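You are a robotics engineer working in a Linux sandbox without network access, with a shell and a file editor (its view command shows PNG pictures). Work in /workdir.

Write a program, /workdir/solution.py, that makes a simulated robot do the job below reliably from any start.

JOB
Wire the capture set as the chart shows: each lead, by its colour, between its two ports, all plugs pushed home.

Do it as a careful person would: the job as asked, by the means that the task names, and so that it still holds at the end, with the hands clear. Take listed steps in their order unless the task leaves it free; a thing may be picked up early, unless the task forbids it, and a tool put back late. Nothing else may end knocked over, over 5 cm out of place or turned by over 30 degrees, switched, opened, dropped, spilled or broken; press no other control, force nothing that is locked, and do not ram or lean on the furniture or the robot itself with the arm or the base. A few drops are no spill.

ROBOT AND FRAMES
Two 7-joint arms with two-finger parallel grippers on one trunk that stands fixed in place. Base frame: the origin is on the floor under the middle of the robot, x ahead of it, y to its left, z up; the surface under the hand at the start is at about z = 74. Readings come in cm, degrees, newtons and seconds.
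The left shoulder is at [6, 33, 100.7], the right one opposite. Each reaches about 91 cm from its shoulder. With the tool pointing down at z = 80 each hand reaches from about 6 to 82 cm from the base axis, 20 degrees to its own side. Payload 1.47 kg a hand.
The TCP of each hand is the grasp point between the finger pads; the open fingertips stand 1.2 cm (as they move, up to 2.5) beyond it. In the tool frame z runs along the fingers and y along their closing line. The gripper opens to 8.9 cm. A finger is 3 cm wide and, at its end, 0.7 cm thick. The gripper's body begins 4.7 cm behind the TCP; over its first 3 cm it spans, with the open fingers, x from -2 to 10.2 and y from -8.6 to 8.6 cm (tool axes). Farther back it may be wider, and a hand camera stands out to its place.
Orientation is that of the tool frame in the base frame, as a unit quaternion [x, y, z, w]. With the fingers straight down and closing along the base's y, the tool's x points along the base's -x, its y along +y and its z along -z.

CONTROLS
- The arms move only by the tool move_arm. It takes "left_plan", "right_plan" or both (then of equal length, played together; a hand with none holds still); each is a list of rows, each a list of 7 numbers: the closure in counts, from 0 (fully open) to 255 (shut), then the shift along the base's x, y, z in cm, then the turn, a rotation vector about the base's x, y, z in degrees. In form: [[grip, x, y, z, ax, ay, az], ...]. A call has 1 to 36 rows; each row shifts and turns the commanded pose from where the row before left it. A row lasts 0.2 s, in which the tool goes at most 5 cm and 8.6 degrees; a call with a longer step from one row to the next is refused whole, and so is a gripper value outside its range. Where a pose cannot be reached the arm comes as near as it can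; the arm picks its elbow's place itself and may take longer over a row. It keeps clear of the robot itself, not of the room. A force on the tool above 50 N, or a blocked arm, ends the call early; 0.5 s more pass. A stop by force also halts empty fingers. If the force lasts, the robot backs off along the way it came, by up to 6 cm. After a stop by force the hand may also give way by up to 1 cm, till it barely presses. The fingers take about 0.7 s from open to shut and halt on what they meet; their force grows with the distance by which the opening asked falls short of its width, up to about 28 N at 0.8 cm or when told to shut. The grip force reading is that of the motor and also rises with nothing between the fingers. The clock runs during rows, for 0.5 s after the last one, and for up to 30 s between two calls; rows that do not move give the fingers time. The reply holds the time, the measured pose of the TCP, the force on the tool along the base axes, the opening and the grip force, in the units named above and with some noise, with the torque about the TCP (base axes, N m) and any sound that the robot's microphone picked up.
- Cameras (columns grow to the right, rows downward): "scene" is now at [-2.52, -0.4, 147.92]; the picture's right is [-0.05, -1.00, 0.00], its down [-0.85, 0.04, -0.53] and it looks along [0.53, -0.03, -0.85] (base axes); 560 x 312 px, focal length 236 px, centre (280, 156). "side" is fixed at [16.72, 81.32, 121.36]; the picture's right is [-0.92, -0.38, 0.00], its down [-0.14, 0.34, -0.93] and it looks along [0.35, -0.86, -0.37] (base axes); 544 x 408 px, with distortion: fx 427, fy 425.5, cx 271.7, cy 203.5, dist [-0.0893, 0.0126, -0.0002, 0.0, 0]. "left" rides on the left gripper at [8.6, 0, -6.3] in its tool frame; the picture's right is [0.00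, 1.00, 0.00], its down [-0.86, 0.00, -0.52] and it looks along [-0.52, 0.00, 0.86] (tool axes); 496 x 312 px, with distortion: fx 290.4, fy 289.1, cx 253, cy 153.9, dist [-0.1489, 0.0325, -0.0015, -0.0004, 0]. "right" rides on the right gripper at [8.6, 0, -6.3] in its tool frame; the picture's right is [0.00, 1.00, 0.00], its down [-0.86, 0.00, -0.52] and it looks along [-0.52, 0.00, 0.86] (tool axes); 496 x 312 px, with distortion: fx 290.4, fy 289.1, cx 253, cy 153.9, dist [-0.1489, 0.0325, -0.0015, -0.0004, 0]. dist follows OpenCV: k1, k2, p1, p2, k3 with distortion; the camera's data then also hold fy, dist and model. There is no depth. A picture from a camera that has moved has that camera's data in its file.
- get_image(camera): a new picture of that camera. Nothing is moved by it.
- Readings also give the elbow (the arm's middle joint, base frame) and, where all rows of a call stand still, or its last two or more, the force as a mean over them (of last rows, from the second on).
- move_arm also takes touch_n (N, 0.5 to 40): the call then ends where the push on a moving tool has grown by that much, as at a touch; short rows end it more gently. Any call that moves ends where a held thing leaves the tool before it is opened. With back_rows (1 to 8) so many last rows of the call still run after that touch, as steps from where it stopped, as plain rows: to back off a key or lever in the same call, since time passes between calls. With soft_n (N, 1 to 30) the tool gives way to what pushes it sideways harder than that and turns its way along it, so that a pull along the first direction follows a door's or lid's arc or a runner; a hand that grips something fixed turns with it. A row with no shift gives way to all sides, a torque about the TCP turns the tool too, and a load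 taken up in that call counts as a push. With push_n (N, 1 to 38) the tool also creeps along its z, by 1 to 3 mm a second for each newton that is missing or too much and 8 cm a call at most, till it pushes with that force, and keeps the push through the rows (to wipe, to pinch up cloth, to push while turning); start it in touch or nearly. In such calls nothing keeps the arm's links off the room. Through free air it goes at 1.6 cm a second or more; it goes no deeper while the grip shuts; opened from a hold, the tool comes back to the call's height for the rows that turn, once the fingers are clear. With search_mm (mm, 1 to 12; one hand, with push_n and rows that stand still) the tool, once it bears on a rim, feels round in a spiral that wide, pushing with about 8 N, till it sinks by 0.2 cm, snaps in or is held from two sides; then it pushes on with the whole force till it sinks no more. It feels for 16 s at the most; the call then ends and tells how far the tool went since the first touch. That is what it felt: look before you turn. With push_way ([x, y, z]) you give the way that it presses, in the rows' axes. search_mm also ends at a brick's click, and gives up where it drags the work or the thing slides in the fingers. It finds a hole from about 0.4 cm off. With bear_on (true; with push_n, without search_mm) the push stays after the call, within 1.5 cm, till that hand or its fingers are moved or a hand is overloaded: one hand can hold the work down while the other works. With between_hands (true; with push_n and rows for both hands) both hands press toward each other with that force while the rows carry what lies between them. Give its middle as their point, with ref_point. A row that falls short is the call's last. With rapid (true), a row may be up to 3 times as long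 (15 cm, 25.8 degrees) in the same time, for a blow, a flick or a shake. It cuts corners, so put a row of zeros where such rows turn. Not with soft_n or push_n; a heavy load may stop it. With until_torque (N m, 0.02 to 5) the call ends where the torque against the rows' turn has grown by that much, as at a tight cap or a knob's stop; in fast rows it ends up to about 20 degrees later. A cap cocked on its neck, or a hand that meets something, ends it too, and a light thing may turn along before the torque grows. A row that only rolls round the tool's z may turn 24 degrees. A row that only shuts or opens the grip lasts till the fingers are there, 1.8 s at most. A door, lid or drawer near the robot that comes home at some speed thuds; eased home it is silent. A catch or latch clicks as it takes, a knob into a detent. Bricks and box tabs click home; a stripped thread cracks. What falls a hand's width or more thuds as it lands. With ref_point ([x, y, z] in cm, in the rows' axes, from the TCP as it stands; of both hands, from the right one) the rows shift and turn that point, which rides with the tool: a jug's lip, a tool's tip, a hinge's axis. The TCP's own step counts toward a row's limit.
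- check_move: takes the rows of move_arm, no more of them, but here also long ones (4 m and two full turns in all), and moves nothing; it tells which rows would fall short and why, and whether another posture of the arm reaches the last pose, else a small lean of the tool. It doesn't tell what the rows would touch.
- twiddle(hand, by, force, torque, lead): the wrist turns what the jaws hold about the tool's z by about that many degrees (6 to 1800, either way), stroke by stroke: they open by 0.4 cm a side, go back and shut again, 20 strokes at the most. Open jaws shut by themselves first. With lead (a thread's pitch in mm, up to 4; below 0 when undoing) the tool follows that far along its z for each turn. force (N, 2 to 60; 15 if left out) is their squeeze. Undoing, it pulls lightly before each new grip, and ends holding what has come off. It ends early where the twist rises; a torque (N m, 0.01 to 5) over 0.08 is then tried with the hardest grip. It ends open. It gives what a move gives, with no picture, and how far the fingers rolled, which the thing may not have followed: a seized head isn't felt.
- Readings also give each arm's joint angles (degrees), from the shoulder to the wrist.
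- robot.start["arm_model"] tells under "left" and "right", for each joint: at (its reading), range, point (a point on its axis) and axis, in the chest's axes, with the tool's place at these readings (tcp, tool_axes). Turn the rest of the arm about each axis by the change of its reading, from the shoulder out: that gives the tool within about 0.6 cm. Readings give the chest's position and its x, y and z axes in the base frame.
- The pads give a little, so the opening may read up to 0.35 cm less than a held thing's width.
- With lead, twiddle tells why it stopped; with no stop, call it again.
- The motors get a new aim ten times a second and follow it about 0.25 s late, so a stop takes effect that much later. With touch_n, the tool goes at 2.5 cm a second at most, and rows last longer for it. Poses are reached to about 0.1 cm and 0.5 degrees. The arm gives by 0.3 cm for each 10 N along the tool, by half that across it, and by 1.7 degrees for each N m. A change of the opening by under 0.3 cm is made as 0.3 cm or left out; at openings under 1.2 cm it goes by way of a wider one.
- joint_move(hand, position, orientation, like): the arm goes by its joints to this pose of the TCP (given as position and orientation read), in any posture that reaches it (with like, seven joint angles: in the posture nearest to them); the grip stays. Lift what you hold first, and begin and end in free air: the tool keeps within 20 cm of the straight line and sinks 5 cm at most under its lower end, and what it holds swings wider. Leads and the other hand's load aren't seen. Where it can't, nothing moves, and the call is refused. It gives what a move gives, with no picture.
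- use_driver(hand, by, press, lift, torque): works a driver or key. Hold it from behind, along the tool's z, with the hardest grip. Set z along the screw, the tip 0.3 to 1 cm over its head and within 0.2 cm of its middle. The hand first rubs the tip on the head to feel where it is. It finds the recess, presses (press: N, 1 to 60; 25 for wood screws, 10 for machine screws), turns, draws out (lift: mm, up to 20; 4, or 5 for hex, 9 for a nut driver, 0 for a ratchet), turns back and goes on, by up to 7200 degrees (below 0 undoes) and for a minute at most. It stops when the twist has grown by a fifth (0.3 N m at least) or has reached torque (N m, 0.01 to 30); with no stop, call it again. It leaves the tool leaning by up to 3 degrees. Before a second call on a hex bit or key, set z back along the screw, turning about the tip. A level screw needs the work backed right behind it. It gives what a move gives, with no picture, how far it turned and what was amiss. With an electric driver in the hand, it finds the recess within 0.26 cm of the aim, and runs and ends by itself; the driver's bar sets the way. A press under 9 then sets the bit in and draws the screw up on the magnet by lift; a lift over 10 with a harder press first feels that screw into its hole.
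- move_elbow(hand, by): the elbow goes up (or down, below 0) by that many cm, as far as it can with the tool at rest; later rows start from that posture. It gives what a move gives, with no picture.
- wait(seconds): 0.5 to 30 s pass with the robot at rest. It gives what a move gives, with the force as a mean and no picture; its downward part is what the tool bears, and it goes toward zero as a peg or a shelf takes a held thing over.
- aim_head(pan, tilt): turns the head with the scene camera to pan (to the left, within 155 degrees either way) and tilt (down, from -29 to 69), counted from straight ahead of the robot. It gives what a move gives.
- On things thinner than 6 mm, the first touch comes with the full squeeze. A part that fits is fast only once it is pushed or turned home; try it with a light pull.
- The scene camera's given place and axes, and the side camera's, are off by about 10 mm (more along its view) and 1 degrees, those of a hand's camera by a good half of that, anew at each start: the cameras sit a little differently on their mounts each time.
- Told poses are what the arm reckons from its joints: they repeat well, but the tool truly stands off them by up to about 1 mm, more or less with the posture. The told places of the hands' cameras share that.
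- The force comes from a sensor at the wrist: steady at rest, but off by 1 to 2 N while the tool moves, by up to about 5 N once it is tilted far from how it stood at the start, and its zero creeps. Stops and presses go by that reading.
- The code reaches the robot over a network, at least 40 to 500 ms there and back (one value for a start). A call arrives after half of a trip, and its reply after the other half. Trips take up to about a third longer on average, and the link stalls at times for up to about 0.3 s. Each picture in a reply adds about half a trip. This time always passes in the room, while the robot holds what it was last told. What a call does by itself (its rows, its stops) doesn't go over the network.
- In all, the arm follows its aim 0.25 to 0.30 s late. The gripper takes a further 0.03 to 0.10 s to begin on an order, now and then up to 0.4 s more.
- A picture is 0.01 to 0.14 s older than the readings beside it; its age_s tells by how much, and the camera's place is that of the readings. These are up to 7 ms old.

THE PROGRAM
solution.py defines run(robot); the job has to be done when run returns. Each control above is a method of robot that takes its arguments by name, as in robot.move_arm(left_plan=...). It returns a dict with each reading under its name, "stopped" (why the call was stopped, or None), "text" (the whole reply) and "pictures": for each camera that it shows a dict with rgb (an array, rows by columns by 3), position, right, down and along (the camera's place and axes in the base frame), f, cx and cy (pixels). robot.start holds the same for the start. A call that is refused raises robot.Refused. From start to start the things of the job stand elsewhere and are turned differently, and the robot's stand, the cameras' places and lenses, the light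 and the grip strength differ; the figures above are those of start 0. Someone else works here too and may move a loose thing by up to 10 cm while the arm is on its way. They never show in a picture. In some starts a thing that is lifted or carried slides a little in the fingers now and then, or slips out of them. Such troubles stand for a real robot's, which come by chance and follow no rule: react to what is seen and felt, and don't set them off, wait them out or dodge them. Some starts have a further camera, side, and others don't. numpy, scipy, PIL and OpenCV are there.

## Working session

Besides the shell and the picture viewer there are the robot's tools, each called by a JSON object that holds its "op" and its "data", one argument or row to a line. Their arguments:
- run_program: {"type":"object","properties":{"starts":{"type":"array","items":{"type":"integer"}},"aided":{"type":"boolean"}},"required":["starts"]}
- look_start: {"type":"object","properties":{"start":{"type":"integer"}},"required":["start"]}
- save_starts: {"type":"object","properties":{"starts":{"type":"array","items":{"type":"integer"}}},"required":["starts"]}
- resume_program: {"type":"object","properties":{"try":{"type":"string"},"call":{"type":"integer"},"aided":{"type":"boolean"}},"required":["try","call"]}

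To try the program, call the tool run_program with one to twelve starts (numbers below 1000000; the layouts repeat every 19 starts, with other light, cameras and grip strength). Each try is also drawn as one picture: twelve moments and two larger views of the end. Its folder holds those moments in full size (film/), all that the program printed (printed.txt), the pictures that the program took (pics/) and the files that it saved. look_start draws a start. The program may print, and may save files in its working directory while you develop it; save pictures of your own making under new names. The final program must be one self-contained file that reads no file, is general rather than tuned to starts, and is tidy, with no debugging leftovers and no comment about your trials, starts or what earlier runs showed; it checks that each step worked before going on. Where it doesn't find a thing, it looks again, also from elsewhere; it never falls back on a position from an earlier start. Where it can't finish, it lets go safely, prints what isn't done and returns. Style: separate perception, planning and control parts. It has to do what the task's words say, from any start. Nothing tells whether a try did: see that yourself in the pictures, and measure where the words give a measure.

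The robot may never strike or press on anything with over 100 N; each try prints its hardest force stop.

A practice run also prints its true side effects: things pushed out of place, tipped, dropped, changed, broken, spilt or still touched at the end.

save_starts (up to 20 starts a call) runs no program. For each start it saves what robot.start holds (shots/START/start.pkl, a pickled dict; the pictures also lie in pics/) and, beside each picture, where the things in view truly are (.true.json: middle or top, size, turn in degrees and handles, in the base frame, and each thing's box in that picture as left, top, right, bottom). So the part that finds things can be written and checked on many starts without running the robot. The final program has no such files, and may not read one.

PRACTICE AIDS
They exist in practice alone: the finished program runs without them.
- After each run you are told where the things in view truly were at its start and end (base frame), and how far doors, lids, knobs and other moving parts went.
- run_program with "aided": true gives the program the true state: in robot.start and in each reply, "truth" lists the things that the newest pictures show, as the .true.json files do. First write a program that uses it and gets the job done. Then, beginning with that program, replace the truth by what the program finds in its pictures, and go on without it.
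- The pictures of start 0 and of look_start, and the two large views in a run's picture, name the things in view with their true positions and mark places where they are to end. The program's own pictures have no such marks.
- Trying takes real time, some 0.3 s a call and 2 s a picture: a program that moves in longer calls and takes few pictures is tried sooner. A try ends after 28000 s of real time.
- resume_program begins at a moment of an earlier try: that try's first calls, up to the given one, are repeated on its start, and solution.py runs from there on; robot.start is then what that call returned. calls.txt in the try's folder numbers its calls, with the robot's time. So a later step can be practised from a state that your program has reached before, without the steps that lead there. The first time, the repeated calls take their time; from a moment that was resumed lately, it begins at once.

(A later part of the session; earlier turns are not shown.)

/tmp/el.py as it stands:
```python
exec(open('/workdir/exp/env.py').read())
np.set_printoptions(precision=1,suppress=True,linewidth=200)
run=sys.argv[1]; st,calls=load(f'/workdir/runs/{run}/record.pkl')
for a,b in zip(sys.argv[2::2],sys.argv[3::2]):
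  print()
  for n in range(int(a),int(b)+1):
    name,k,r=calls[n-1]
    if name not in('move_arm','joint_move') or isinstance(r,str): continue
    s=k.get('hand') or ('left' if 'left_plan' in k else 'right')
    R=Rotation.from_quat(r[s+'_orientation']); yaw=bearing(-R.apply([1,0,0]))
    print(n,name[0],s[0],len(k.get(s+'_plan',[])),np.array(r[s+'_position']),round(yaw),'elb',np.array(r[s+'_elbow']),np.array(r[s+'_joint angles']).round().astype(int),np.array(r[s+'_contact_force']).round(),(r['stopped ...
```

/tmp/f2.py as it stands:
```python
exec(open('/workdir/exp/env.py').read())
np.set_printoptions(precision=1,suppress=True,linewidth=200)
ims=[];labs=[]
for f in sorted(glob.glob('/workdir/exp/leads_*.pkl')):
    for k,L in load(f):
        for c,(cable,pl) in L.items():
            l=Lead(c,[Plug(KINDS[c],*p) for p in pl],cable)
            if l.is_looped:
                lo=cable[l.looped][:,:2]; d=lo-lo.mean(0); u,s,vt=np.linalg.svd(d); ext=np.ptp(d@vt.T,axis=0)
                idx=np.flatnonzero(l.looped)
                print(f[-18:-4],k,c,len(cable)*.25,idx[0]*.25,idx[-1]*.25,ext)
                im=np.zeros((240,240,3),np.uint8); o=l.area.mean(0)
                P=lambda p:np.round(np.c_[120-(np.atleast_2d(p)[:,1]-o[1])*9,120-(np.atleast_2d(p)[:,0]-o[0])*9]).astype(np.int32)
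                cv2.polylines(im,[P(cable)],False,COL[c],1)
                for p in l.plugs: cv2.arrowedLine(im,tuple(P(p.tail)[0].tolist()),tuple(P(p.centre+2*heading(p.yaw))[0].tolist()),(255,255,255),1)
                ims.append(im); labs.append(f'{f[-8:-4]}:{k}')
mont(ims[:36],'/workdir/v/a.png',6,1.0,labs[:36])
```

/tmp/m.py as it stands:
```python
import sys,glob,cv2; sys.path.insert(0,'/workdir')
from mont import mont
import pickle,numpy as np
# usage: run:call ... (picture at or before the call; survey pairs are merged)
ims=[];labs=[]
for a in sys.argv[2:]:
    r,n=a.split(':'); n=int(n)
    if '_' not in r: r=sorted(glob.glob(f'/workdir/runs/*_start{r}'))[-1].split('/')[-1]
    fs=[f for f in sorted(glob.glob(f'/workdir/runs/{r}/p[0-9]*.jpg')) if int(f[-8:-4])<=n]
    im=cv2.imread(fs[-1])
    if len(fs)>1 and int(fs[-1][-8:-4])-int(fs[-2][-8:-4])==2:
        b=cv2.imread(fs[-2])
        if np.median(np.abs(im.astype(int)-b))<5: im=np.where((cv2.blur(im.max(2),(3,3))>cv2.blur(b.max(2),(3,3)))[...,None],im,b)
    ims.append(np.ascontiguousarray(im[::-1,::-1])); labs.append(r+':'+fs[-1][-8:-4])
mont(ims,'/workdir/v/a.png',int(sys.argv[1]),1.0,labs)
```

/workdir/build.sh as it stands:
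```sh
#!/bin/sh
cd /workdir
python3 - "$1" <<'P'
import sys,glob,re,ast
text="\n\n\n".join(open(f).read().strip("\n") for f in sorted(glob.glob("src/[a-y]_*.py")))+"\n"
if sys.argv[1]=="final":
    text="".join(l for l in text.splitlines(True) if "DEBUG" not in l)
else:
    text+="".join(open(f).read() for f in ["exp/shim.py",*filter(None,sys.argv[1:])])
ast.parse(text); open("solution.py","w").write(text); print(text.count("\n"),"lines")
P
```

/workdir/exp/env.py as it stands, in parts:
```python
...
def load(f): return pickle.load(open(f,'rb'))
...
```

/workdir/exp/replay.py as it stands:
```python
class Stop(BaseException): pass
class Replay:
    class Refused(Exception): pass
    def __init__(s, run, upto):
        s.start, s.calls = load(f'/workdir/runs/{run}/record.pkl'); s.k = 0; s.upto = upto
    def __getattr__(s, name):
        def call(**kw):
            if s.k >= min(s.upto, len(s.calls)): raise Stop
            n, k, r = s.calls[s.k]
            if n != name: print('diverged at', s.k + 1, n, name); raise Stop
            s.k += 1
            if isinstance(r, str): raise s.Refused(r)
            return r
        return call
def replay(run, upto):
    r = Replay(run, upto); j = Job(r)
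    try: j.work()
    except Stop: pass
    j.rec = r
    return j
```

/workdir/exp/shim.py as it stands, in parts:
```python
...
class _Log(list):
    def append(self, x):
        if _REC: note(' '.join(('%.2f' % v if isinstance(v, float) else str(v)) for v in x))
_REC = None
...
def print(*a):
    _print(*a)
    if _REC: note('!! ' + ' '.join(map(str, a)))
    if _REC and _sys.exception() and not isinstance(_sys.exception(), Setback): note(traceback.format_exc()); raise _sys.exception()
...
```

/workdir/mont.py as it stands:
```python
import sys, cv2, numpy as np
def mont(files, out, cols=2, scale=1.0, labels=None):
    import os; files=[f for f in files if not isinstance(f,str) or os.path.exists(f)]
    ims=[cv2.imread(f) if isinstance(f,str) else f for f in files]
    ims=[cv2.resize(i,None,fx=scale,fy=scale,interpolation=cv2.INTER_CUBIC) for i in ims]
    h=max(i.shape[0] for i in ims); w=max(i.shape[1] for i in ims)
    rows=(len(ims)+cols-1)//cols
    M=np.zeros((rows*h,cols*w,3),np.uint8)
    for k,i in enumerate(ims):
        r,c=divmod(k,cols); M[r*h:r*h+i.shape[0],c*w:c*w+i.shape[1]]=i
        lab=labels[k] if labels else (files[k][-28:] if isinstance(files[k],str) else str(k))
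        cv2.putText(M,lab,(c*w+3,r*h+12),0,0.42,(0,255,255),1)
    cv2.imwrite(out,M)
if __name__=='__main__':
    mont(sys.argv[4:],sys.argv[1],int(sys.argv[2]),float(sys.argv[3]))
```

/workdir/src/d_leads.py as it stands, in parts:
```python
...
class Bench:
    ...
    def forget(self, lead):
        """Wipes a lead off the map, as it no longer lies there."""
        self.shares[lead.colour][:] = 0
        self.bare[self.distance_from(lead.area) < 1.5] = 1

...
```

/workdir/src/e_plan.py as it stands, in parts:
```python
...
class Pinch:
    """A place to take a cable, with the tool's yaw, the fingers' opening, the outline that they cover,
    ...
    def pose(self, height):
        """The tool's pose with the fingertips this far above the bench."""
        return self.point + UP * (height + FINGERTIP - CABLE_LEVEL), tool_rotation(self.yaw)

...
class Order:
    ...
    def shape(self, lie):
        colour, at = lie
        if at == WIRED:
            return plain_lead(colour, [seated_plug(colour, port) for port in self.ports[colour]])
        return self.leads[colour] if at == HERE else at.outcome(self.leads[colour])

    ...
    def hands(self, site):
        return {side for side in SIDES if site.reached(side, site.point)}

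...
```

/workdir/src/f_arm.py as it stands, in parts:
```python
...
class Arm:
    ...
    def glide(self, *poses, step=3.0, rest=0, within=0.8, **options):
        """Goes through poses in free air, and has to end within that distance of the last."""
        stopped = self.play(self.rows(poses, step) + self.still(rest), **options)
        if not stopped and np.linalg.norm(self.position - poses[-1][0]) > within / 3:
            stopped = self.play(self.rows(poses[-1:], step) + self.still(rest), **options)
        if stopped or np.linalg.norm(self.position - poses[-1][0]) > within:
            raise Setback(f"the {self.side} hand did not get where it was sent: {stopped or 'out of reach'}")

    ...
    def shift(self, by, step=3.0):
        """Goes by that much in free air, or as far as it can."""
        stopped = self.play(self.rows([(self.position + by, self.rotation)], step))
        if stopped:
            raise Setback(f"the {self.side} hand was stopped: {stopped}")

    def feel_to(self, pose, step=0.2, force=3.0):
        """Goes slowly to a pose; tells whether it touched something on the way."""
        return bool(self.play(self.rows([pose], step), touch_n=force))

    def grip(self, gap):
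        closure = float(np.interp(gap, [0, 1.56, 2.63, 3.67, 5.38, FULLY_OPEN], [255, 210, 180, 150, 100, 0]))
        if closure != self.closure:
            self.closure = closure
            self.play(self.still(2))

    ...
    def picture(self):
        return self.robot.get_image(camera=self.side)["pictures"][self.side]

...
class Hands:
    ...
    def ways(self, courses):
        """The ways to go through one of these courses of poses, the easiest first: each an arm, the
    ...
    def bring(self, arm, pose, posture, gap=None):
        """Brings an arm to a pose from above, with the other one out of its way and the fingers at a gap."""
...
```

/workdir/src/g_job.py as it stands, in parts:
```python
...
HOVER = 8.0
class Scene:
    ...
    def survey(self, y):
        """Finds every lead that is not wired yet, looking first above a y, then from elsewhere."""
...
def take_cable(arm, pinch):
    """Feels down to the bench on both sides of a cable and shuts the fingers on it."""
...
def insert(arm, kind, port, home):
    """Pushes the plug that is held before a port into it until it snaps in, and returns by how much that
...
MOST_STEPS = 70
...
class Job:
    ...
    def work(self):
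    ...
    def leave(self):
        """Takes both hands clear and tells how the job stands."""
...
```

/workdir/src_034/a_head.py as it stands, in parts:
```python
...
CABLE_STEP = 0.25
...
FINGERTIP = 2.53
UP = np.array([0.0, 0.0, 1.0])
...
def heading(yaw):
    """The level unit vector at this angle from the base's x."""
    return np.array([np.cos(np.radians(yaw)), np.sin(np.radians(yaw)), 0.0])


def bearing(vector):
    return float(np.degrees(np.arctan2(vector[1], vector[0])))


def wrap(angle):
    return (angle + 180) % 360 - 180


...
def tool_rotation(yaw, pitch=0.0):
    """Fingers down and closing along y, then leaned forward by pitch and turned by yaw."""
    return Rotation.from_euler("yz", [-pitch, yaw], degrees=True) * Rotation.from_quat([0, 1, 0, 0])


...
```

View /workdir/v/a.png

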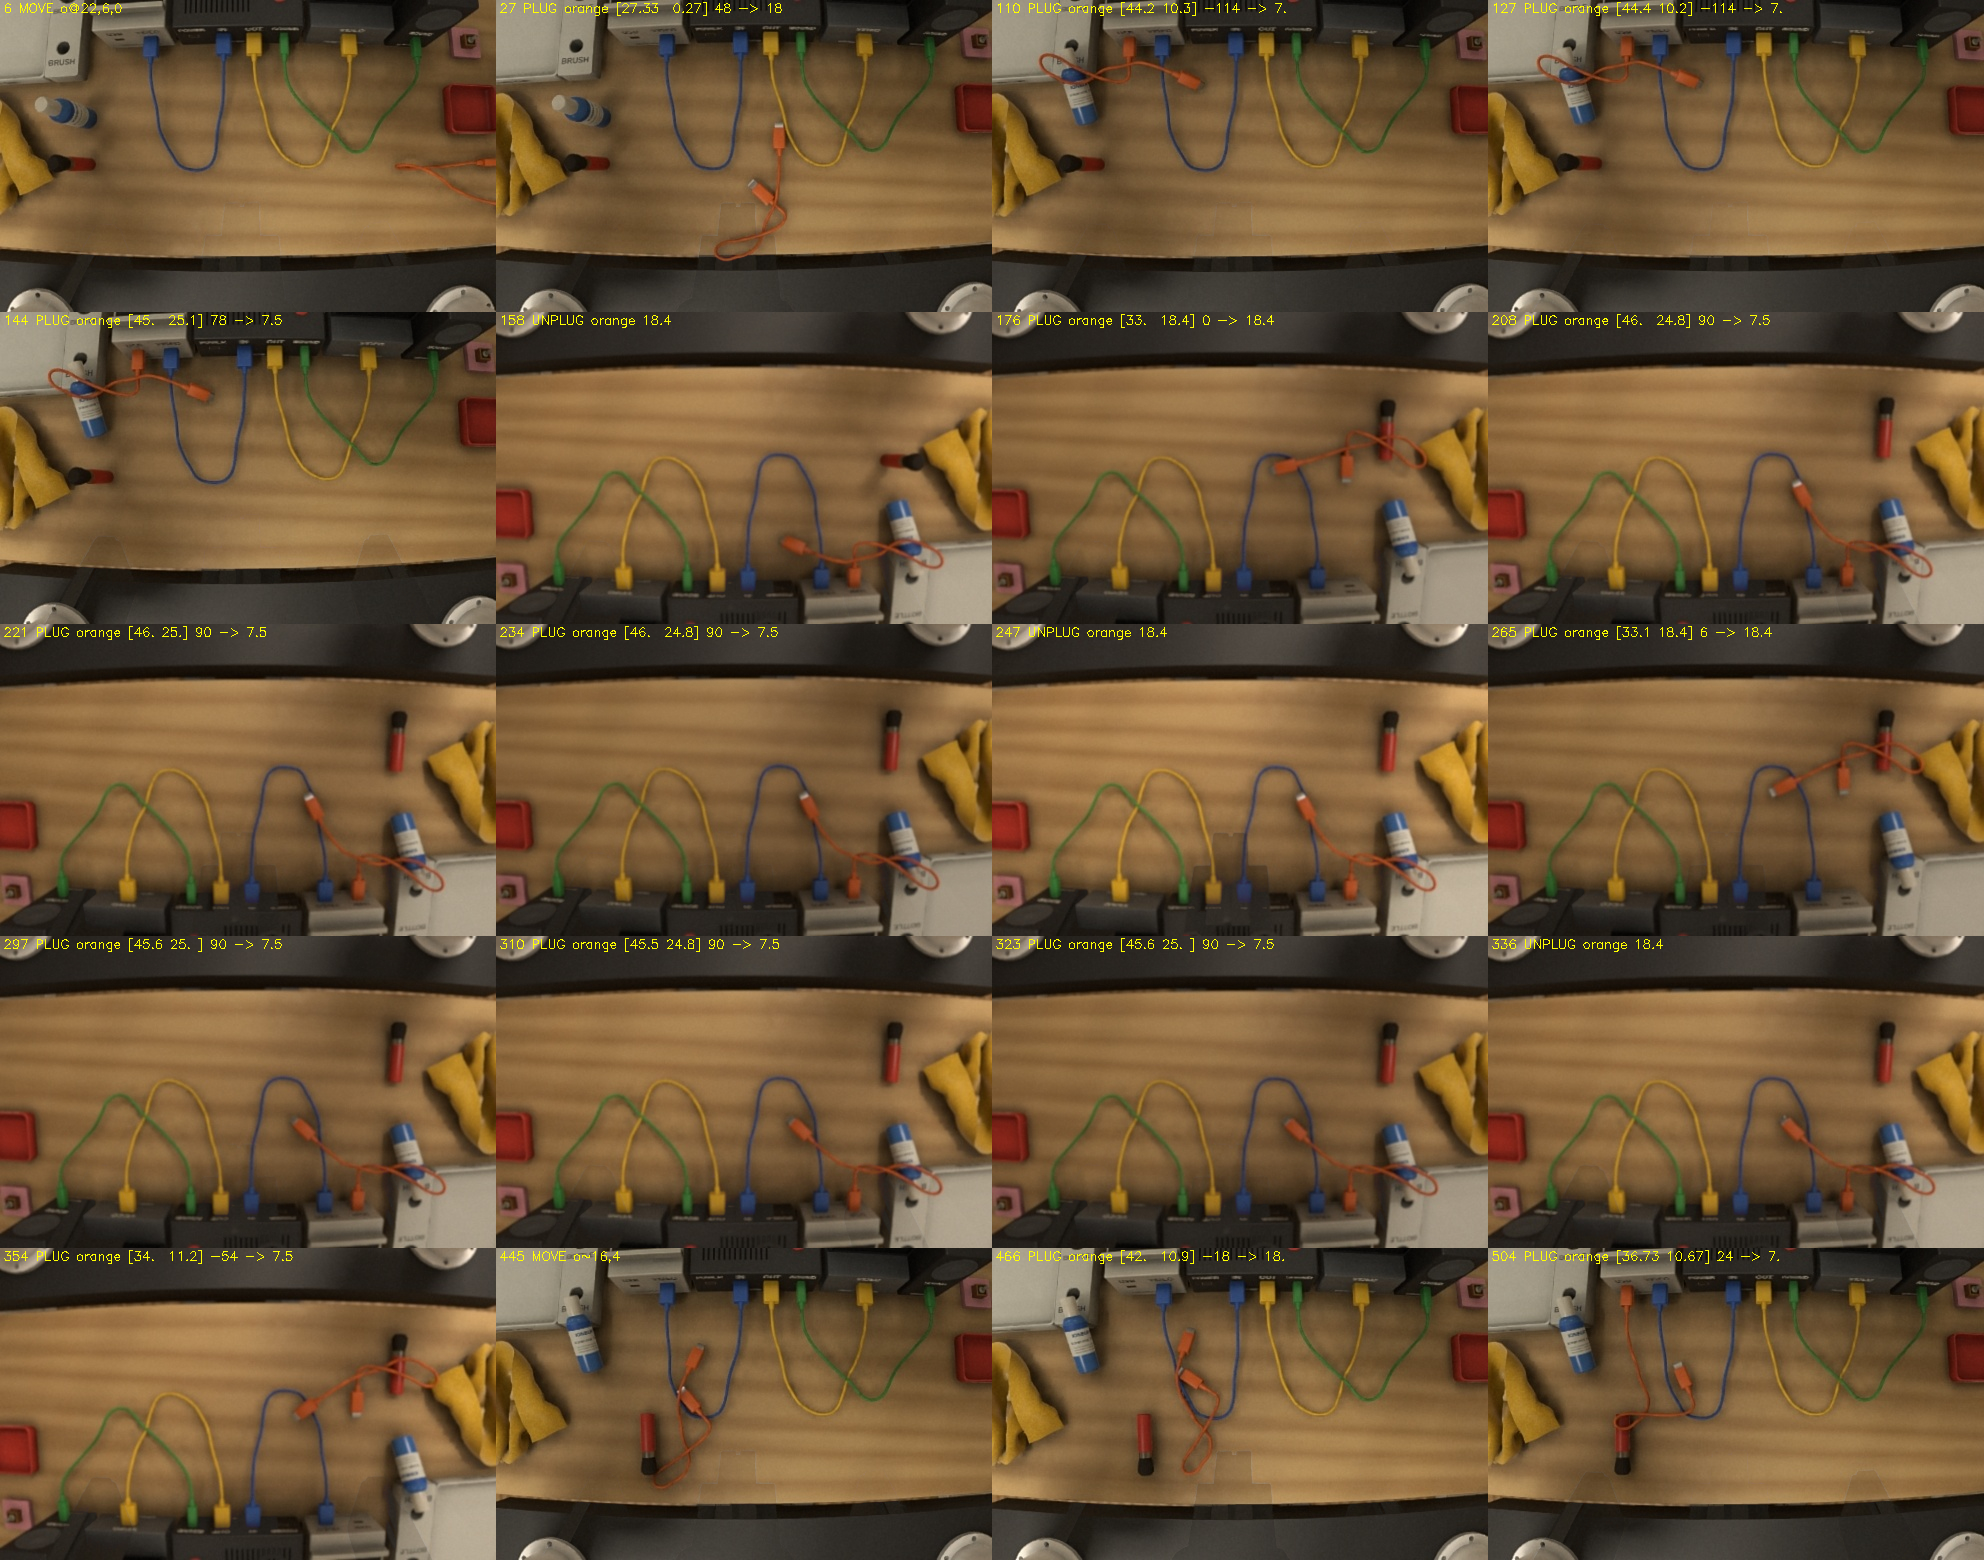

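```bash
cd /workdir; cat /tmp/f1.log; cat > /tmp/x3.py <<'E'
class _U(pickle.Unpickler):
    def find_class(s, m, n): return globals()[n] if m == 'old' else super().find_class(m, n)
def shots(arm):
    _REC.get_image(camera='scene')
    try: _REC.get_image(camera='side')
    except Exception: pass
def shake(job, lead, k, start, yaw):
    sc = job.scene; h = sc.bench.height
    point = lead.cable[k]; along = bearing(lead.cable[k + 5] - lead.cable[k - 5]); n = len(lead.cable)
    outward = along + (180 if k < n / 2 else 0)
    free = max(k, n - k) * CABLE_STEP + 4
    end = np.array([*start, h + FINGERTIP])
    courses = []
    for y0 in (along, along + 180):
        pinch = Pinch(point, y0, 2.2, None, 0, 0, 0); down = pinch.pose(0)
        to = (lead.middle - point) * [1, 1, 0]
        swing = wrap(yaw + 180 - outward)
        peel = [(down[0] + to * a + UP * (free + 4) * b, down[1]) for a, b in ((0.1, 0.2), (0.5, 0.5), (0.7, 1))]
        ahead = heading(yaw) * (free - 3); hang = end + ahead + UP * (free + 4)
        over = [(peel[-1][0] + (hang - peel[-1][0]) * s, tool_rotation(y0 + swing * s)) for s in (.25, .5, .75, 1)]
        lay = [(end + ahead * (1 - np.cos(a)) + UP * (free * np.sin(a) + 0.4), over[-1][1]) for a in np.radians([88, 75, 60, 45, 30, 15, 0])]
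        courses.append((pinch, peel, over, lay))
    arm, i, posture = sc.hands.ways([[p.pose(HOVER), p.pose(0), pe[-1], *o, *l[::3]] for p, pe, o, l in courses])[0]
    pinch, peel, over, lay = courses[i]
    sc.hands.bring(arm, pinch.pose(HOVER), posture, 2.2); arm.picture()
    take_cable(arm, pinch); sc.forget(lead)
    arm.glide(*peel[:2], step=2, within=4); shots(arm); arm.glide(peel[2], step=2, within=4, rest=4); shots(arm)
    arm.glide(*over, step=2, rest=4, within=4); shots(arm)
    arm.glide(*lay[:4], step=1.5, within=2); shots(arm)
    arm.glide(*lay[4:-1], step=1.5, within=2); arm.feel_to(lay[-1], step=0.4, force=6); arm.grip(2.2); arm.shift(UP*3, step=1.5)
def _run(robot):
    job = _U(open('/workdir/exp/state.pkl', 'rb')).load(); sc = job.scene
    for a in sc.hands.arms: a.robot = robot
    robot.aim_head(pan=-25, tilt=45)
    sc.survey(job.changed_y); lead = sc.leads['orange']
    k = 12 if lead.cable[0][0] > lead.cable[-1][0] else len(lead.cable) - 13
    shake(job, lead, k, (25, -30), 90)
    job.changed_y = -15
    global MOST_STEPS; MOST_STEPS = 1
    job.work(); sc.survey(job.changed_y); job.leave()
E
./build.sh /tmp/x3.py
```

```text
034_start2014 421 12
034_start2016 443 13
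034_start2019 502 16
Setback: the right arm found no way.
034_start2018 663 23
034_start2020 484 15
Setback: the fingers find no room at the cable.
034_start2021 566 18
Setback: the right hand did not get where it was sent: stopped in row 2 (right hand): the force on the tool passed its limit at 50 N (the readings are from after the stop); the commanded pose is now the measured one.
Setback: the orange plug is not in its port.
034_start2024 594 19
Setback: the right hand did not get where it was sent: stopped in row 14 (right hand): the held thing left the tool; the commanded pose is now the measured one.
034_start2026 524 16
034_start2027 549 18
034_start2028 658 21
034_start2032 517 16
2226 lines
```

{"op": "resume_program", "data": {
  "try": "034_start2022",
  "call": 357
}}

```text
start 2022: the program ran to its end; ended at 874 s after 61 calls; force stops 0; side effects: none; picture: runs/038_start2022/film.png
truly, at the start (base frame, cm): orange lead middle [35.4, -1.8, 74.4]; orange plug middle [46.1, -6.1, 74.5], turned -124.0 degrees; orange plug middle [43.4, -10.1, 74.5], turned -125.0 degrees; blue lead middle [26.1, -12.9, 74.3]; blue plug middle [37.5, -14.8, 74.6], turned -111.0 degrees; blue plug middle [35.7, -19.2, 74.6], turned -111.0 degrees; yellow lead middle [32.2, 13.0, 74.5]; yellow plug middle [43.2, 17.3, 74.6], turned -79.0 degrees; yellow plug middle [43.5, 12.5, 74.6], turned -79.0 degrees; green lead middle [28.7, 6.3, 74.4]; green plug middle [40.2, 5.3, 74.6], turned -109.0 degrees; green plug middle [39.4, 0.5, 74.6], turned -103.0 degrees; small spray bottle middle [39.0, 24.5, 79.3], turned -90.0 degrees; lens brush middle [32.0, 24.0, 78.4], turned -90.0 degrees; red scrap tray middle [40.0, -34.5, 75.0], turned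 -90.0 degrees; worn stick module middle [51.0, -35.0, 76.0], turned -90.0 degrees
truly, at the end (base frame, cm): orange lead middle [24.5, 15.7, 75.0]; orange plug middle [31.8, 9.8, 75.4], turned 62.0 degrees; orange plug middle [37.6, 13.8, 74.5], turned 74.0 degrees; blue lead middle [38.0, 8.2, 75.6]; blue plug middle [48.9, 13.6, 77.2], turned -90.0 degrees; blue plug middle [48.9, 3.3, 77.2], turned -90.0 degrees; yellow lead middle [38.1, -7.6, 75.6]; yellow plug middle [48.9, -0.9, 77.2], turned -90.0 degrees; yellow plug middle [49.0, -14.3, 77.2], turned -90.0 degrees; green lead middle [39.3, -14.6, 76.8]; green plug middle [49.2, -24.5, 77.2], turned -90.0 degrees; green plug middle [49.2, -5.1, 77.2], turned -38.0 degrees
Not done: these leads are not wired: orange.
end 873.4 61
```

```bash
cd /workdir; cut -c1-170 runs/038_start2022/notes.txt; python3 - <<'E'
import glob,cv2,sys; sys.path.insert(0,'/workdir')
from mont import mont
fs=sorted(glob.glob('runs/038_start2022/p0*.jpg')); print(fs)
mont([cv2.resize(cv2.imread(f),(496,312)) if cv2.imread(f).shape[0]!=312 else cv2.imread(f) for f in fs[1:]],'v/a.png',4,1.0,[f[-8:-4] for f in fs[1:]])
E
```

```text
   7  756.1 survey o:[[24, -42, -108], [32, -38, -90]]
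  13  772.9 down [0.19 0.01 0.07]
  15  775.5 gap 0.28
  37  817.1 survey o:[[25, -34, -138], [24, -7, 102]]
  37  817.1 11.63 35 o@22,10,0 O
  37  817.1 == MOVE o@22,10,0
  40  822.3 pinch right [ 30.15 -22.66  74.23] 325.52 2.20 2.00 0.41
  46  835.7 down [0.06 0.05 0.1 ]
  48  838.1 gap 0.24
  60  867.4 survey o:[[31, 10, -12], [37, 14, -12]]
  61  873.4 !! Not done: these leads are not wired: orange.
['runs/038_start2022/p0005.jpg', 'runs/038_start2022/p0007.jpg', 'runs/038_start2022/p0011.jpg', 'runs/038_start2022/p0017.jpg', 'runs/038_start2022/p0018.jpg', 'runs/038_start2022/p0020.jpg', 'runs/038_start2022/p0021.jpg', 'runs/038_start2022/p0023.jpg', 'runs/038_start2022/p0024.jpg', 'runs/038_start2022/p0026.jpg', 'runs/038_start2022/p0027.jpg', 'runs/038_start2022/p0035.jpg', 'runs/038_start2022/p0037.jpg', 'runs/038_start2022/p0040.jpg', 'runs/038_start2022/p0058.jpg', 'runs/038_start2022/p0060.jpg']
```

View /workdir/v/a.png

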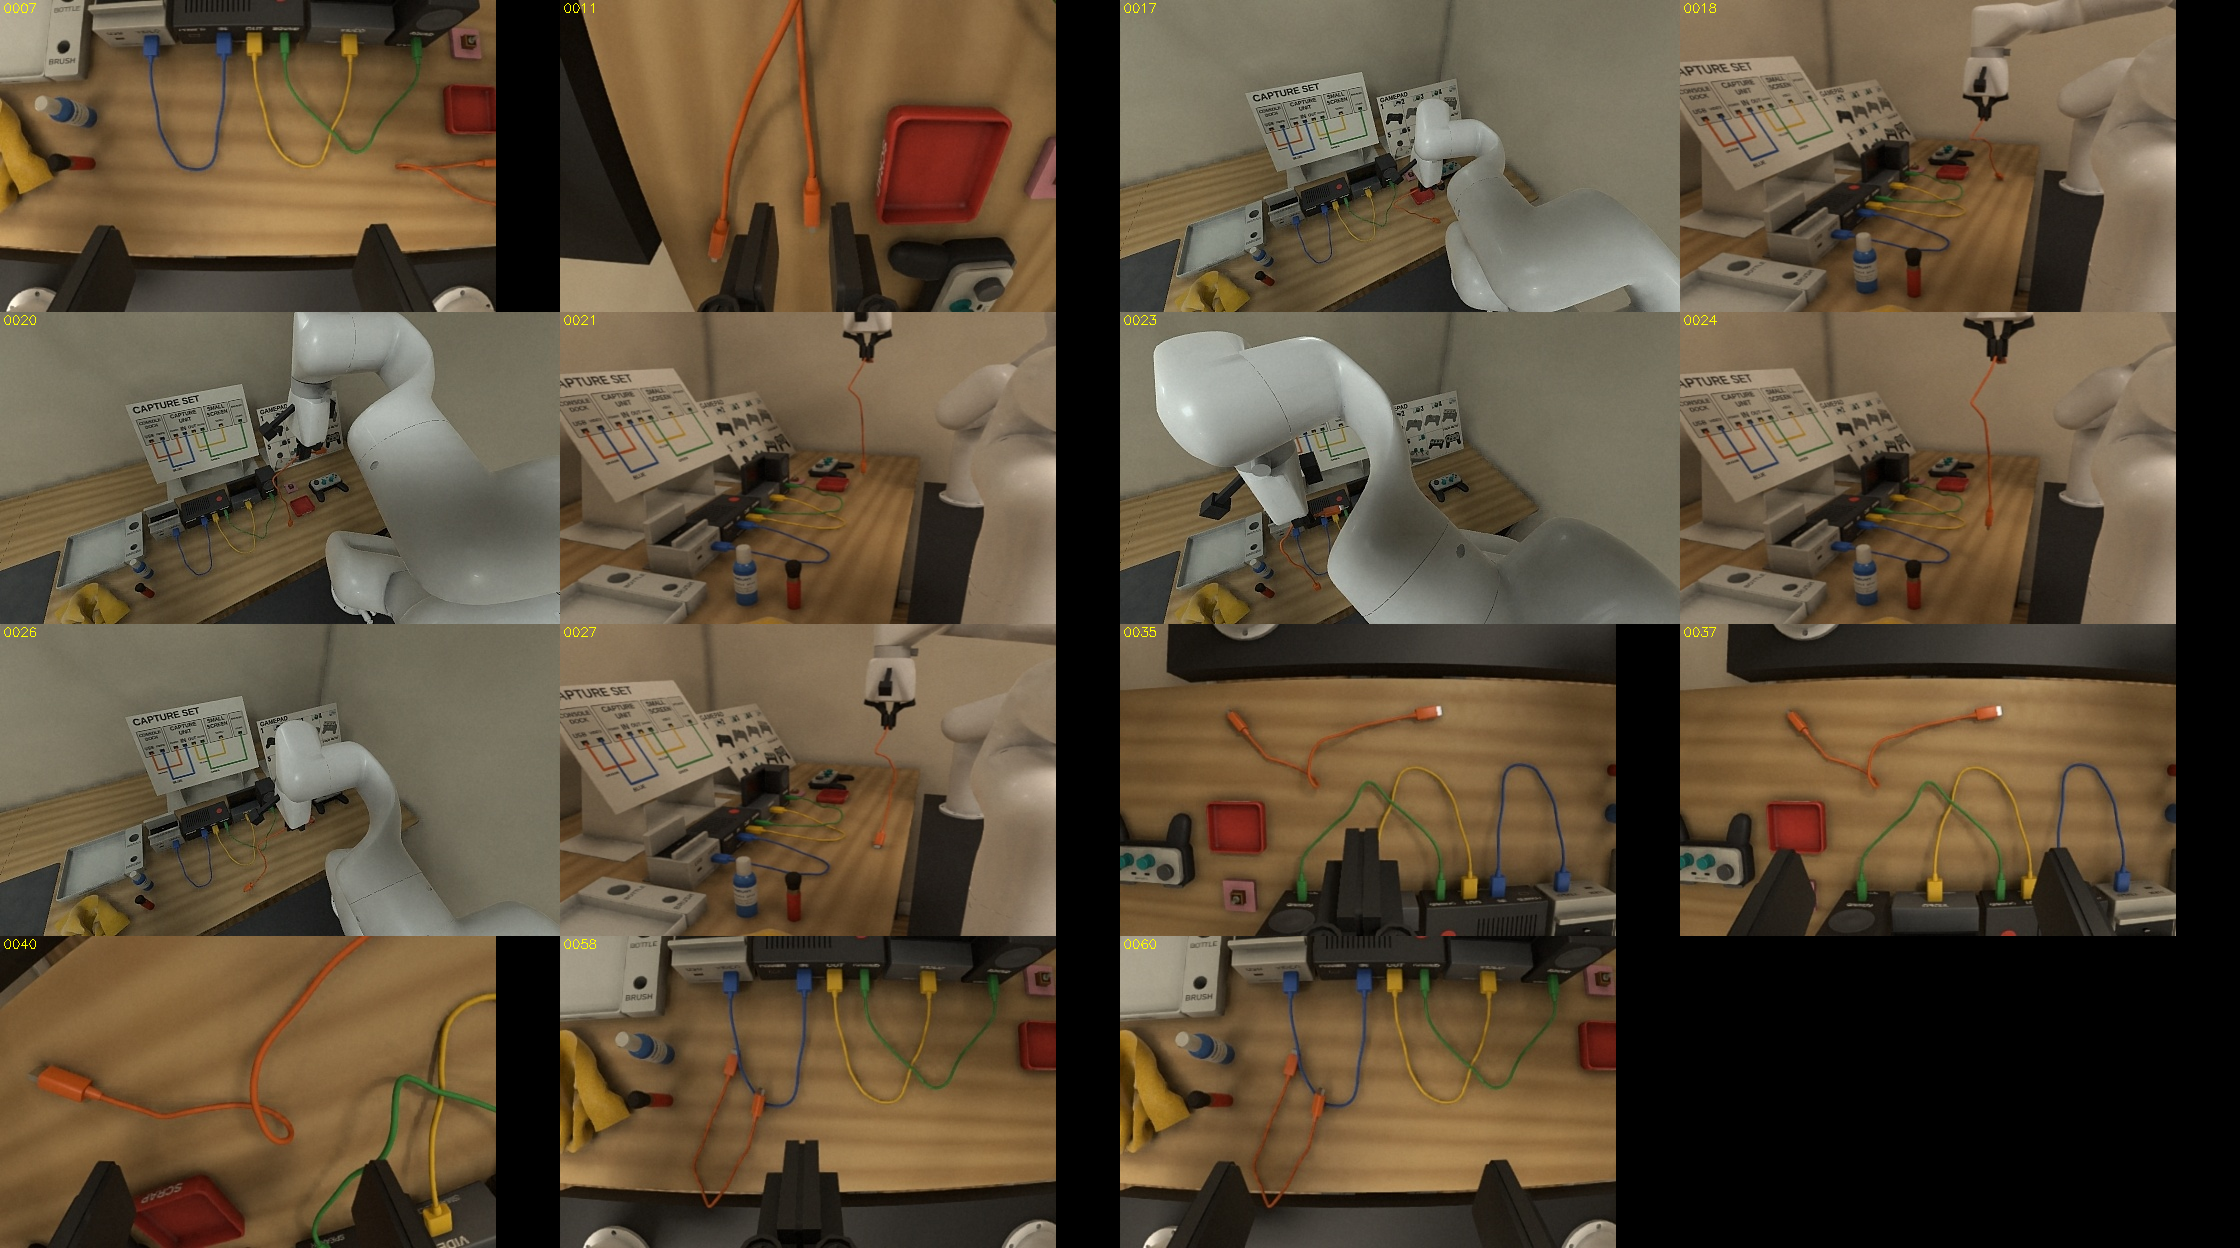

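```bash
cd /workdir; sed -n 3,24p runs/034_start2022/notes.txt | cut -c1-200; python3 /tmp/el.py 034_start2022 83 101; python3 /tmp/m.py 3 034_start2022:51 034_start2022:83 034_start2022:87 034_start2022:90 034_start2022:104 034_start2022:107; ls runs/034_start2022/p00[89]*.jpg; ls /tmp/*.py
```

```text
  51   85.3 survey o:[[46, -6, -36], [43, -10, -36]] b:[[37, -15, -24], [35, -19, -24]] y:[[43, 13, 12], [43, 17, 12]] g:[[40, 6, -18], [39, 1, -12]]
  55   95.2 cross ('green', 'orange') {('orange', 'green')}
  59  104.2 cross ('green', 'yellow') {('yellow', 'green')}
  59  104.2 10.55 1510 b@27,-48,90 y@22,-18,0 o@22,16,0 Y g@22,-12,0 o@22,10,0 O b@22,8,0 G B
  59  104.2 == MOVE b@27,-48,90
  63  114.1 pinch right [ 19.39 -10.03  74.23] 56.68 2.20 0.50 0.23
  69  127.8 down [0.05 0.09 0.05]
  71  130.4 gap 0.32
  83  158.0 survey o:[[43, -10, -36], [46, -6, -36]] b:[[29, -31, 102], [20, -32, 96]] y:[[43, 13, 12], [43, 17, 12]] g:[[39, 6, -12], [39, 1, -12]]
  83  158.0 8.63 742 o@30,-24,-90 y@22,-10,0 Y g@22,-12,0 o@22,10,0 O b@22,8,0 G B
  83  158.0 == MOVE o@30,-24,-90
  86  167.0 pinch right [28.8   0.11 74.23] 111.82 2.20 2.25 0.73
  90  177.4 down [-0.07 -0.09  0.08]
  92  179.8 gap 0.32
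 104  210.9 survey o:[[24, -42, -108], [31, -38, -96]] b:[[20, -32, 96], [29, -31, 102]] y:[[43, 13, 12], [43, 17, 12]] g:[[37, -4, -36], [40, 6, -18]]
 107  217.6 cross ('blue', 'orange') set()
 107  217.6 41.59 11426 y@22,-14,0 g@22,8,0 Y g@22,-12,0 b@22,10,0 B G o~-16,-4 O
 107  217.6 == MOVE y@22,-14,0
 113  240.8 mount left [ 0.45 -0.57  0.25 -0.38  0.63  0.36] 0.25
 117  247.7 pinch left [25.71 12.74 74.23] 58.77 2.20 1.25 0.47
 121  258.6 down [ 0.09 -0.    0.1 ]
 123  261.1 gap 0.32

84 j r 0 [29.1 -0.3 92.9] 121 elb [  5.  -32.6 130.4] [ 44 -11  10 135   2  56 112] [0. 0. 0.] 
85 m r 4 [28.9 -0.4 84.5] 121 elb [  8.2 -29.5 130.2] [ 44  -2  11 142   1  40 113] [-0.  0.  0.] 
87 m r 2 [28.9 -0.4 84.5] 121 elb [  8.2 -29.5 130.2] [ 44  -2  11 142   1  40 113] [ 0. -0. -0.] 
88 m r 3 [28.8  0.2 84.5] 112 elb [  8.5 -29.1 130.1] [ 43  -1  12 140   0  41 123] [-0. -0.  0.] 
89 m r 12 [28.9  0.1 78.9] 112 elb [ 11.5 -26.4 129.2] [ 43   7  12 143  -2  30 125] [-0.  0. -0.] 
90 m r 15 [28.7  0.  76.5] 112 elb [ 12.9 -25.  128.5] [ 44  11  11 144  -4  26 127] [-0.  0.  0.] stopped in row 14 (right hand): the forc
91 m r 1 [28.7  0.  76.7] 112 elb [ 12.8 -25.1 128.6] [ 44  10  11 144  -4  26 127] [-0.  0. -0.] 
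92 m r 2 [28.7  0.  76.7] 112 elb [ 12.7 -25.1 128.6] [ 44  10  11 144  -5  26 128] [-1.  0.  0.] 
93 m r 17 [ 38.1  -4.7 104.2] 112 elb [  5.8 -32.5 130.5] [ 35 -10   6 115   1  75 109] [-0. -0. -0.] 
94 m r 24 [ 29.5 -41.5 104.2] 40 elb [-12.3 -35.8 124. ] [  4 -48 -16 142 -12  86 134] [-0.  0. -1.] 
95 m r 25 [ 29.5 -25.7  81.8] 40 elb [ -3.8 -36.1 128.6] [ 17 -30   0 172   0  38 157] [-0.  0.  0.] 
96 m r 13 [ 29.6 -25.   76.9] 40 elb [  3.2 -33.8 130.3] [ 18 -16   1 174   1  22 158] [-0.  0.  1.] 
97 m r 2 [ 29.5 -25.   76.9] 40 elb [  3.2 -33.7 130.3] [ 18 -16   2 174   1  22 158] [-0.  0.  0.] 
98 m r 2 [ 29.5 -24.9  79.8] 40 elb [ -1.2 -35.1 129.5] [ 18 -25   2 173   1  32 158] [-0.  0. -0.] 
99 m r 5 [ 29.5 -25.   93. ] 40 elb [-10.2 -38.5 125. ] [ 19 -45   0 160   0  65 159] [-0. -0.  0.] 
100 j r 0 [ 27.5 -27.3 105.8] -180 elb [-22.6 -38.5 106.9] [ 12 -88   8 165   0  70  15] [-0.  0. -0.] 
101 m r 2 [ 27.5 -27.3 105.9] -180 elb [-22.6 -38.5 106.9] [ 12 -88   8 164   0  70  15] [-0.  0. -0.] 
runs/034_start2022/p0081.jpg
runs/034_start2022/p0083.jpg
runs/034_start2022/p0086.jpg
/tmp/c.py
/tmp/d.py
/tmp/e.py
/tmp/e1.py
/tmp/e2.py
/tmp/e3.py
/tmp/e4.py
/tmp/ed.py
/tmp/el.py
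/tmp/f.py
/tmp/f1.py
/tmp/f2.py
/tmp/f3.py
/tmp/f4.py
/tmp/f5.py
/tmp/f6.py
/tmp/f7.py
/tmp/f8.py
/tmp/f9.py
/tmp/g.py
/tmp/g1.py
/tmp/g2.py
/tmp/g3.py
/tmp/g4.py
/tmp/g5.py
/tmp/g6.py
/tmp/g7.py
/tmp/gf.py
/tmp/h.py
/tmp/ins.py
/tmp/j.py
/tmp/k.py
/tmp/k1.py
/tmp/k2.py
/tmp/k3.py
/tmp/lay.py
/tmp/m.py
/tmp/o.py
/tmp/old.py
/tmp/p.py
/tmp/q.py
/tmp/r.py
/tmp/s.py
/tmp/sec.py
/tmp/st.py
/tmp/t1.py
/tmp/t2.py
/tmp/t3.py
/tmp/t4.py
/tmp/tr.py
/tmp/x1.py
/tmp/x1a.py
/tmp/x2.py
/tmp/x2a.py
/tmp/x3.py
```

View /workdir/v/a.png

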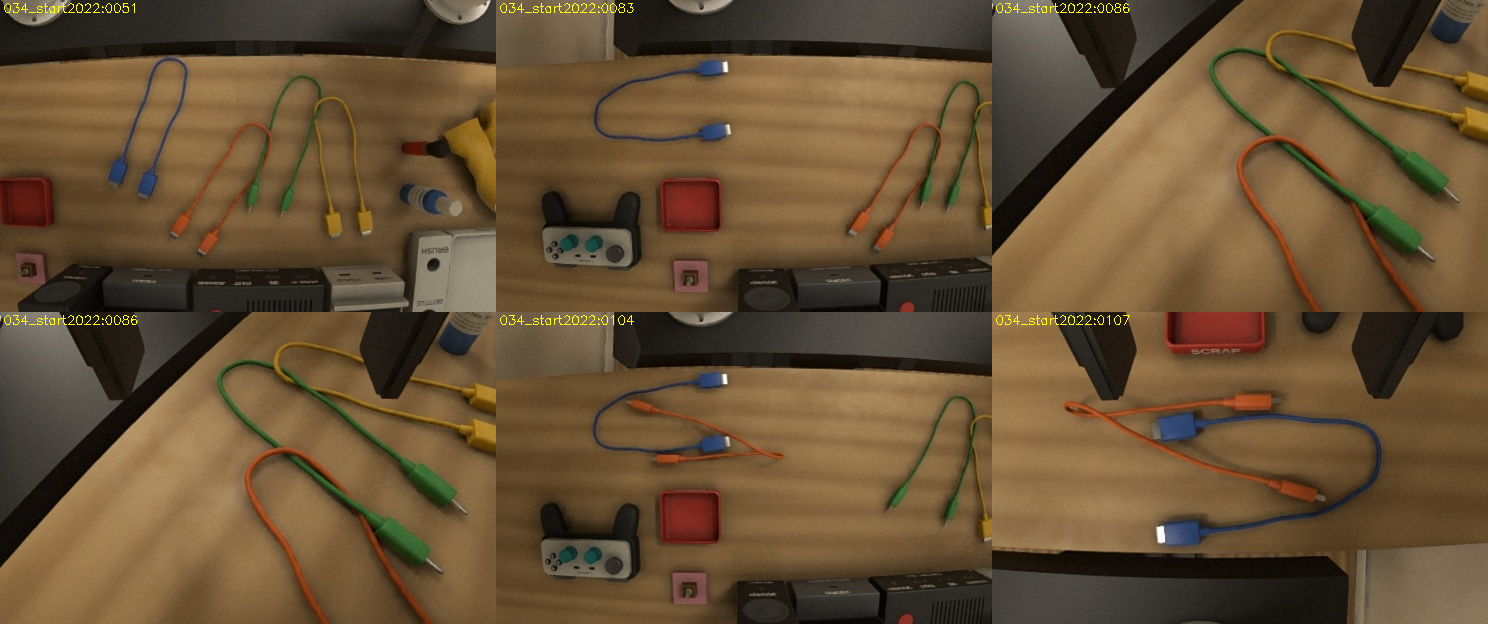

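```bash
cd /workdir; grep -l "moves_" /tmp/*.py; cat /tmp/g5.py; cat /tmp/g6.py; python3 /tmp/f2.py | grep -v 2022
```

```text
/tmp/g4.py
/tmp/g5.py
exec(open('/workdir/exp/env.py').read())
np.set_printoptions(precision=1,suppress=True,linewidth=200)
rows=[]
for f in sorted(glob.glob('/workdir/exp/moves_*.pkl')):
    for m in load(f):
        if m['run']=='027_start57': continue
        p,yaw,offm=m['pinch']; cable,plugs,inw=m['before']; sp,sy=m['site']
        slant=wrap(inw-yaw); used=wrap(sy-m['endyaw'])
        if not m['after']: rows.append((abs(abs(slant)-90),m['run'],m['k0'],m['colour'],offm,slant,used,'LOST')); continue
        c,pl,looped=m['after']
        loc=lambda q: Rotation.from_euler('z',-sy,degrees=True).apply(q-sp)
        a,b=sorted([(loc(q),wrap(y-sy)) for q,y in pl],key=lambda t:t[0][1])
        k=len(c)//2; w=np.linalg.norm(c[k-16]-c[k+16])
        rows.append((abs(abs(slant)-90),m['run'],m['k0'],m['colour'],offm,slant,used,'%5.1f %5.1f %4d | %5.1f %5.1f %4d  w %.1f %s'%(*a[0][:2],a[1],*b[0][:2],b[1],w,'LOOPED' if looped else ''),w,looped))
print(len(rows))
for r in sorted(rows,key=lambda r:-r[0]):
    if r[0]>22 or len(r)<9 or r[8]<3.5 or r[9]: print('%-14s %4d %-6s off %.2f slant %4d used %4d  %s'%r[1:8])
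exec(open('/workdir/exp/env.py').read()); exec(open('/workdir/exp/replay.py').read())
np.set_printoptions(precision=2,suppress=True,linewidth=200)
class _U(pickle.Unpickler):
    def find_class(s, m, n): return globals()[n] if m == 'old' else super().find_class(m, n)
j=_U(open('/workdir/exp/state.pkl','rb')).load(); R=Replay('034_start2022',364); R.k=357
for a in j.scene.hands.arms: a.robot=R
sc=j.scene; sc.survey(j.changed_y)
l=sc.leads['orange']; k=len(l.cable)//2
print(len(l.cable)*.25, l.inward, np.flatnonzero(l.looped)[[0,-1]]-k); print(l.cable[k-24:k+25:2,:2].T)
cv2.imwrite('/workdir/v/a.png',draw(sc.bench,[l],box=(18,45,-40,-5),o=(-5,-10),k=24))
_034_start2014 51 green 34.5 8.75 31.0 [9.2 5.1]
_034_start2014 85 green 34.5 8.75 31.0 [9.2 5.2]
_034_start2028 51 green 32.75 3.25 25.75 [10.1  3.4]
_034_start2028 81 green 32.25 2.75 25.25 [10.2  3.1]
_034_start2028 101 green 32.5 3.0 25.25 [10.5  2.1]
_034_start2028 122 green 32.0 2.75 25.25 [10.1  3.3]
_034_start2028 152 green 32.5 3.0 25.5 [9.9 3.8]
_034_start2028 182 green 32.75 3.0 25.5 [9.9 3.6]
_034_start2028 203 green 31.75 2.75 25.25 [10.5  2.3]
_034_start2028 224 green 31.75 2.75 25.25 [10.5  2.3]
_034_start2028 255 green 33.25 7.0 29.25 [9.7 4. ]
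_034_start2028 286 green 35.75 4.75 27.25 [9.6 4.4]
```

```bash
cd /workdir; python3 /tmp/g5.py; cat /tmp/g4.py | head -40
```

```text
179
034_start2022   141 green  off 2.75 slant  173 used  129   16.9   5.1   18 |  15.1   7.8   24  w 2.3 
034_start2026   188 green  off 3.00 slant   17 used   50   16.6  -5.0  -18 |  17.9  -0.2  -18  w 5.1 
034_start2024   215 yellow off 3.00 slant -161 used -129   16.2  -6.6  -30 |  16.2  -1.4  -42  w 5.9 
032_start1053    95 blue   off 3.00 slant  -20 used  -49   17.7   0.3   18 |  16.3   5.7   18  w 5.7 
027_start58     106 yellow off 3.00 slant  -25 used  -49   17.4   0.4   18 |  16.6   4.3   12  w 5.4 
027_start69      68 green  off 2.75 slant -154 used -130   17.5  -4.2  -12 |  17.5  -0.4  -18  w 5.2 
034_start2024    87 blue   off 3.00 slant -152 used -129   17.2  -4.8  -12 |  17.5   0.0  -24  w 5.6 
032_start1067    77 green  off 2.75 slant  150 used  129   17.4  -0.2   24 |  17.3   5.2   18  w 5.8 
032_start1067   123 yellow off 2.50 slant   34 used   50   17.2  -5.3  -18 |  16.8   2.9  -18  w 6.1 
032_start1055    65 yellow off 2.25 slant -144 used -129   16.4  -6.0  -24 |  16.0   0.9  -36  w 5.9 
034_start2022    88 orange off 2.25 slant -142 used -129   17.2  -5.8  -18 |  13.4   1.8   -6  w 5.0 LOOPED
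032_start1063   119 yellow off 2.25 slant  -41 used  -50   16.9  -1.3   24 |  16.9   5.1   12  w 5.6 
032_start1053   117 orange off 2.00 slant -138 used -129   17.1  -5.9  -18 |  15.9   2.3  -24  w 6.2 
034_start2024   130 green  off 2.25 slant -134 used -129   17.0  -5.0  -24 |  15.0   2.6  -24  w 6.7 
032_start1065   383 green  off 2.25 slant  131 used  129   16.5  -2.7   24 |  17.7   4.2   18  w 6.0 
027_start65      94 yellow off 1.75 slant  -49 used  -50   16.1  -2.5   18 |  16.9   5.5   18  w 5.9 
032_start1055   298 yellow off 2.00 slant  129 used  129   16.4  -1.3   24 |  17.6   3.7    6  w 6.1 
027_start65     140 orange off 1.75 slant -129 used -128   16.9  -5.7  -18 |  15.2   2.3  -24  w 6.2 
034_start2021   150 yellow off 1.50 slant -128 used -128   16.7  -5.3  -18 |  15.2   0.9  -30  w 6.0 
034_start2016   337 yellow off 2.00 slant  127 used  127   15.6  -3.6   18 |  17.3   4.2   12  w 6.2 
027_start62      62 green  off 1.25 slant -125 used -125   17.3  -4.9  -18 |  15.8  -1.7  -36  w 5.8 
032_start1055   132 green  off 2.00 slant -124 used -124   16.7  -5.5  -24 |  15.2   2.5  -18  w 6.7 
034_start2020    68 yellow off 1.25 slant  -55 used  -54   16.1  -1.7   18 |  17.0   5.7   12  w 5.9 
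027_start55      88 blue   off 1.25 slant  122 used  122   16.3  -3.1   12 |  17.4   5.4   12  w 6.1 
027_start67     128 green  off 1.75 slant -120 used -120   16.6  -5.8  -24 |  15.2   3.2  -18  w 6.9 
032_start1067   457 green  off 1.25 slant  120 used  120   16.6  -1.2   18 |  16.9   3.4    0  w 5.9 
034_start2019    62 green  off 1.00 slant   60 used   60   17.8  -4.8  -12 |  16.7   2.8  -18  w 6.0 
032_start1065   135 yellow off 1.00 slant  -60 used  -60   17.0  -2.4   18 |  16.8   7.7   24  w 6.0 
034_start2018    88 blue   off 1.25 slant -118 used -119   17.2  -5.0  -12 |  15.9   1.6  -24  w 5.9 
027_start69      89 green  off 1.00 slant -117 used -117   18.0  -3.8    0 |  17.6   1.4  -12  w 5.9 
032_start1065    89 blue   off 1.00 slant  116 used  116   16.9  -2.4   12 |  17.2   5.6   12  w 6.1 
032_start1053   167 yellow off 0.75 slant  116 used  116   16.7  -3.7    6 |  17.8   5.9   12  w 6.0 
034_start2022   119 yellow off 1.25 slant  -64 used  -63   16.5  -2.1   18 |  16.0   6.5   18  w 5.8 
027_start65      67 blue   off 1.00 slant  -65 used  -65   16.3  -3.1   12 |  17.4   6.1   12  w 6.1 
034_start2019    85 orange off 0.75 slant  113 used  114   16.7  -3.1   12 |  17.6   5.1    6  w 6.0 
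034_start2014    69 orange off 1.00 slant -113 used -113   17.4  -5.5  -12 |  16.6   2.9  -18  w 6.1 
034_start2014   172 orange off 1.25 slant   67 used   67   16.7  -4.7   -6 |  16.2   1.1  -24  w 6.0 
032_start1065   403 green  off 1.00 slant  112 used  112   17.4  -0.8   18 |  17.3   4.6    6  w 6.0 
034_start2021   389 green  off 1.25 slant   67 used   67   16.7  -5.0  -12 |  15.2   2.9  -12  w 6.8 
import sys,types,glob,pickle,copy
sys.path[:0]=['/workdir/exp','/workdir']
import numpy as np
np.set_printoptions(precision=1,suppress=True,linewidth=200)
for run in sys.argv[1:]:
    src='src_'+run[:3]
    old=types.ModuleType('old'); sys.modules['old']=old; O=old.__dict__
    for _f in sorted(glob.glob(f'/workdir/{src}/[a-y]_*.py')): exec(compile(open(_f).read(),_f,'exec'),O)
    O.update(DEBUG=[],_show=lambda l:'',load=lambda f:pickle.load(open(f,'rb')),print=lambda *a:None); exec(open('/workdir/exp/replay.py').read(),O)
    R=O['Replay'](run,99999); j=O['Job'](R); out=[]; cur={}
    tc=O['take_cable']; ml=O['move_lead']; sv=O['Scene'].survey
    def take_cable(arm,pinch):
        l=j.scene.leads[cur['colour']]; cur.update(pinch=(pinch.point,pinch.yaw,pinch.off_middle),before=(l.cable,[(p.centre,p.yaw) for p in l.plugs],l.inward),side=arm.side,k0=R.k)
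        tc(arm,pinch); cur['gap']=arm.gap
    def move_lead(scene,lead,move,way):
        cur.clear(); cur.update(colour=lead.colour,run=run)
        ml(scene,lead,move,way)
        if isinstance(move,O['Site']):
            a=[a for a in scene.hands.arms if a.side==cur['side']][0]
            cur.update(site=(move.point,move.yaw),endyaw=O['bearing'](a.rotation.apply([-1,0,0])),done=True)
    def survey(self,y):
        sv(self,y)
        if cur.get('done'):
            l=self.leads.get(cur['colour'])
            cur.update(k1=R.k,after=l and (l.cable,[(p.centre,p.yaw) for p in l.plugs],l.is_looped)); out.append(dict(cur)); cur.clear()
    O['take_cable']=take_cable; O['move_lead']=move_lead; O['Scene'].survey=survey
    try: j.work()
    except O['Stop']: pass
    pickle.dump(out,open(f'/workdir/exp/moves_{run}.pkl','wb')); print(run,len(out),R.k,len(R.calls),flush=True)
```

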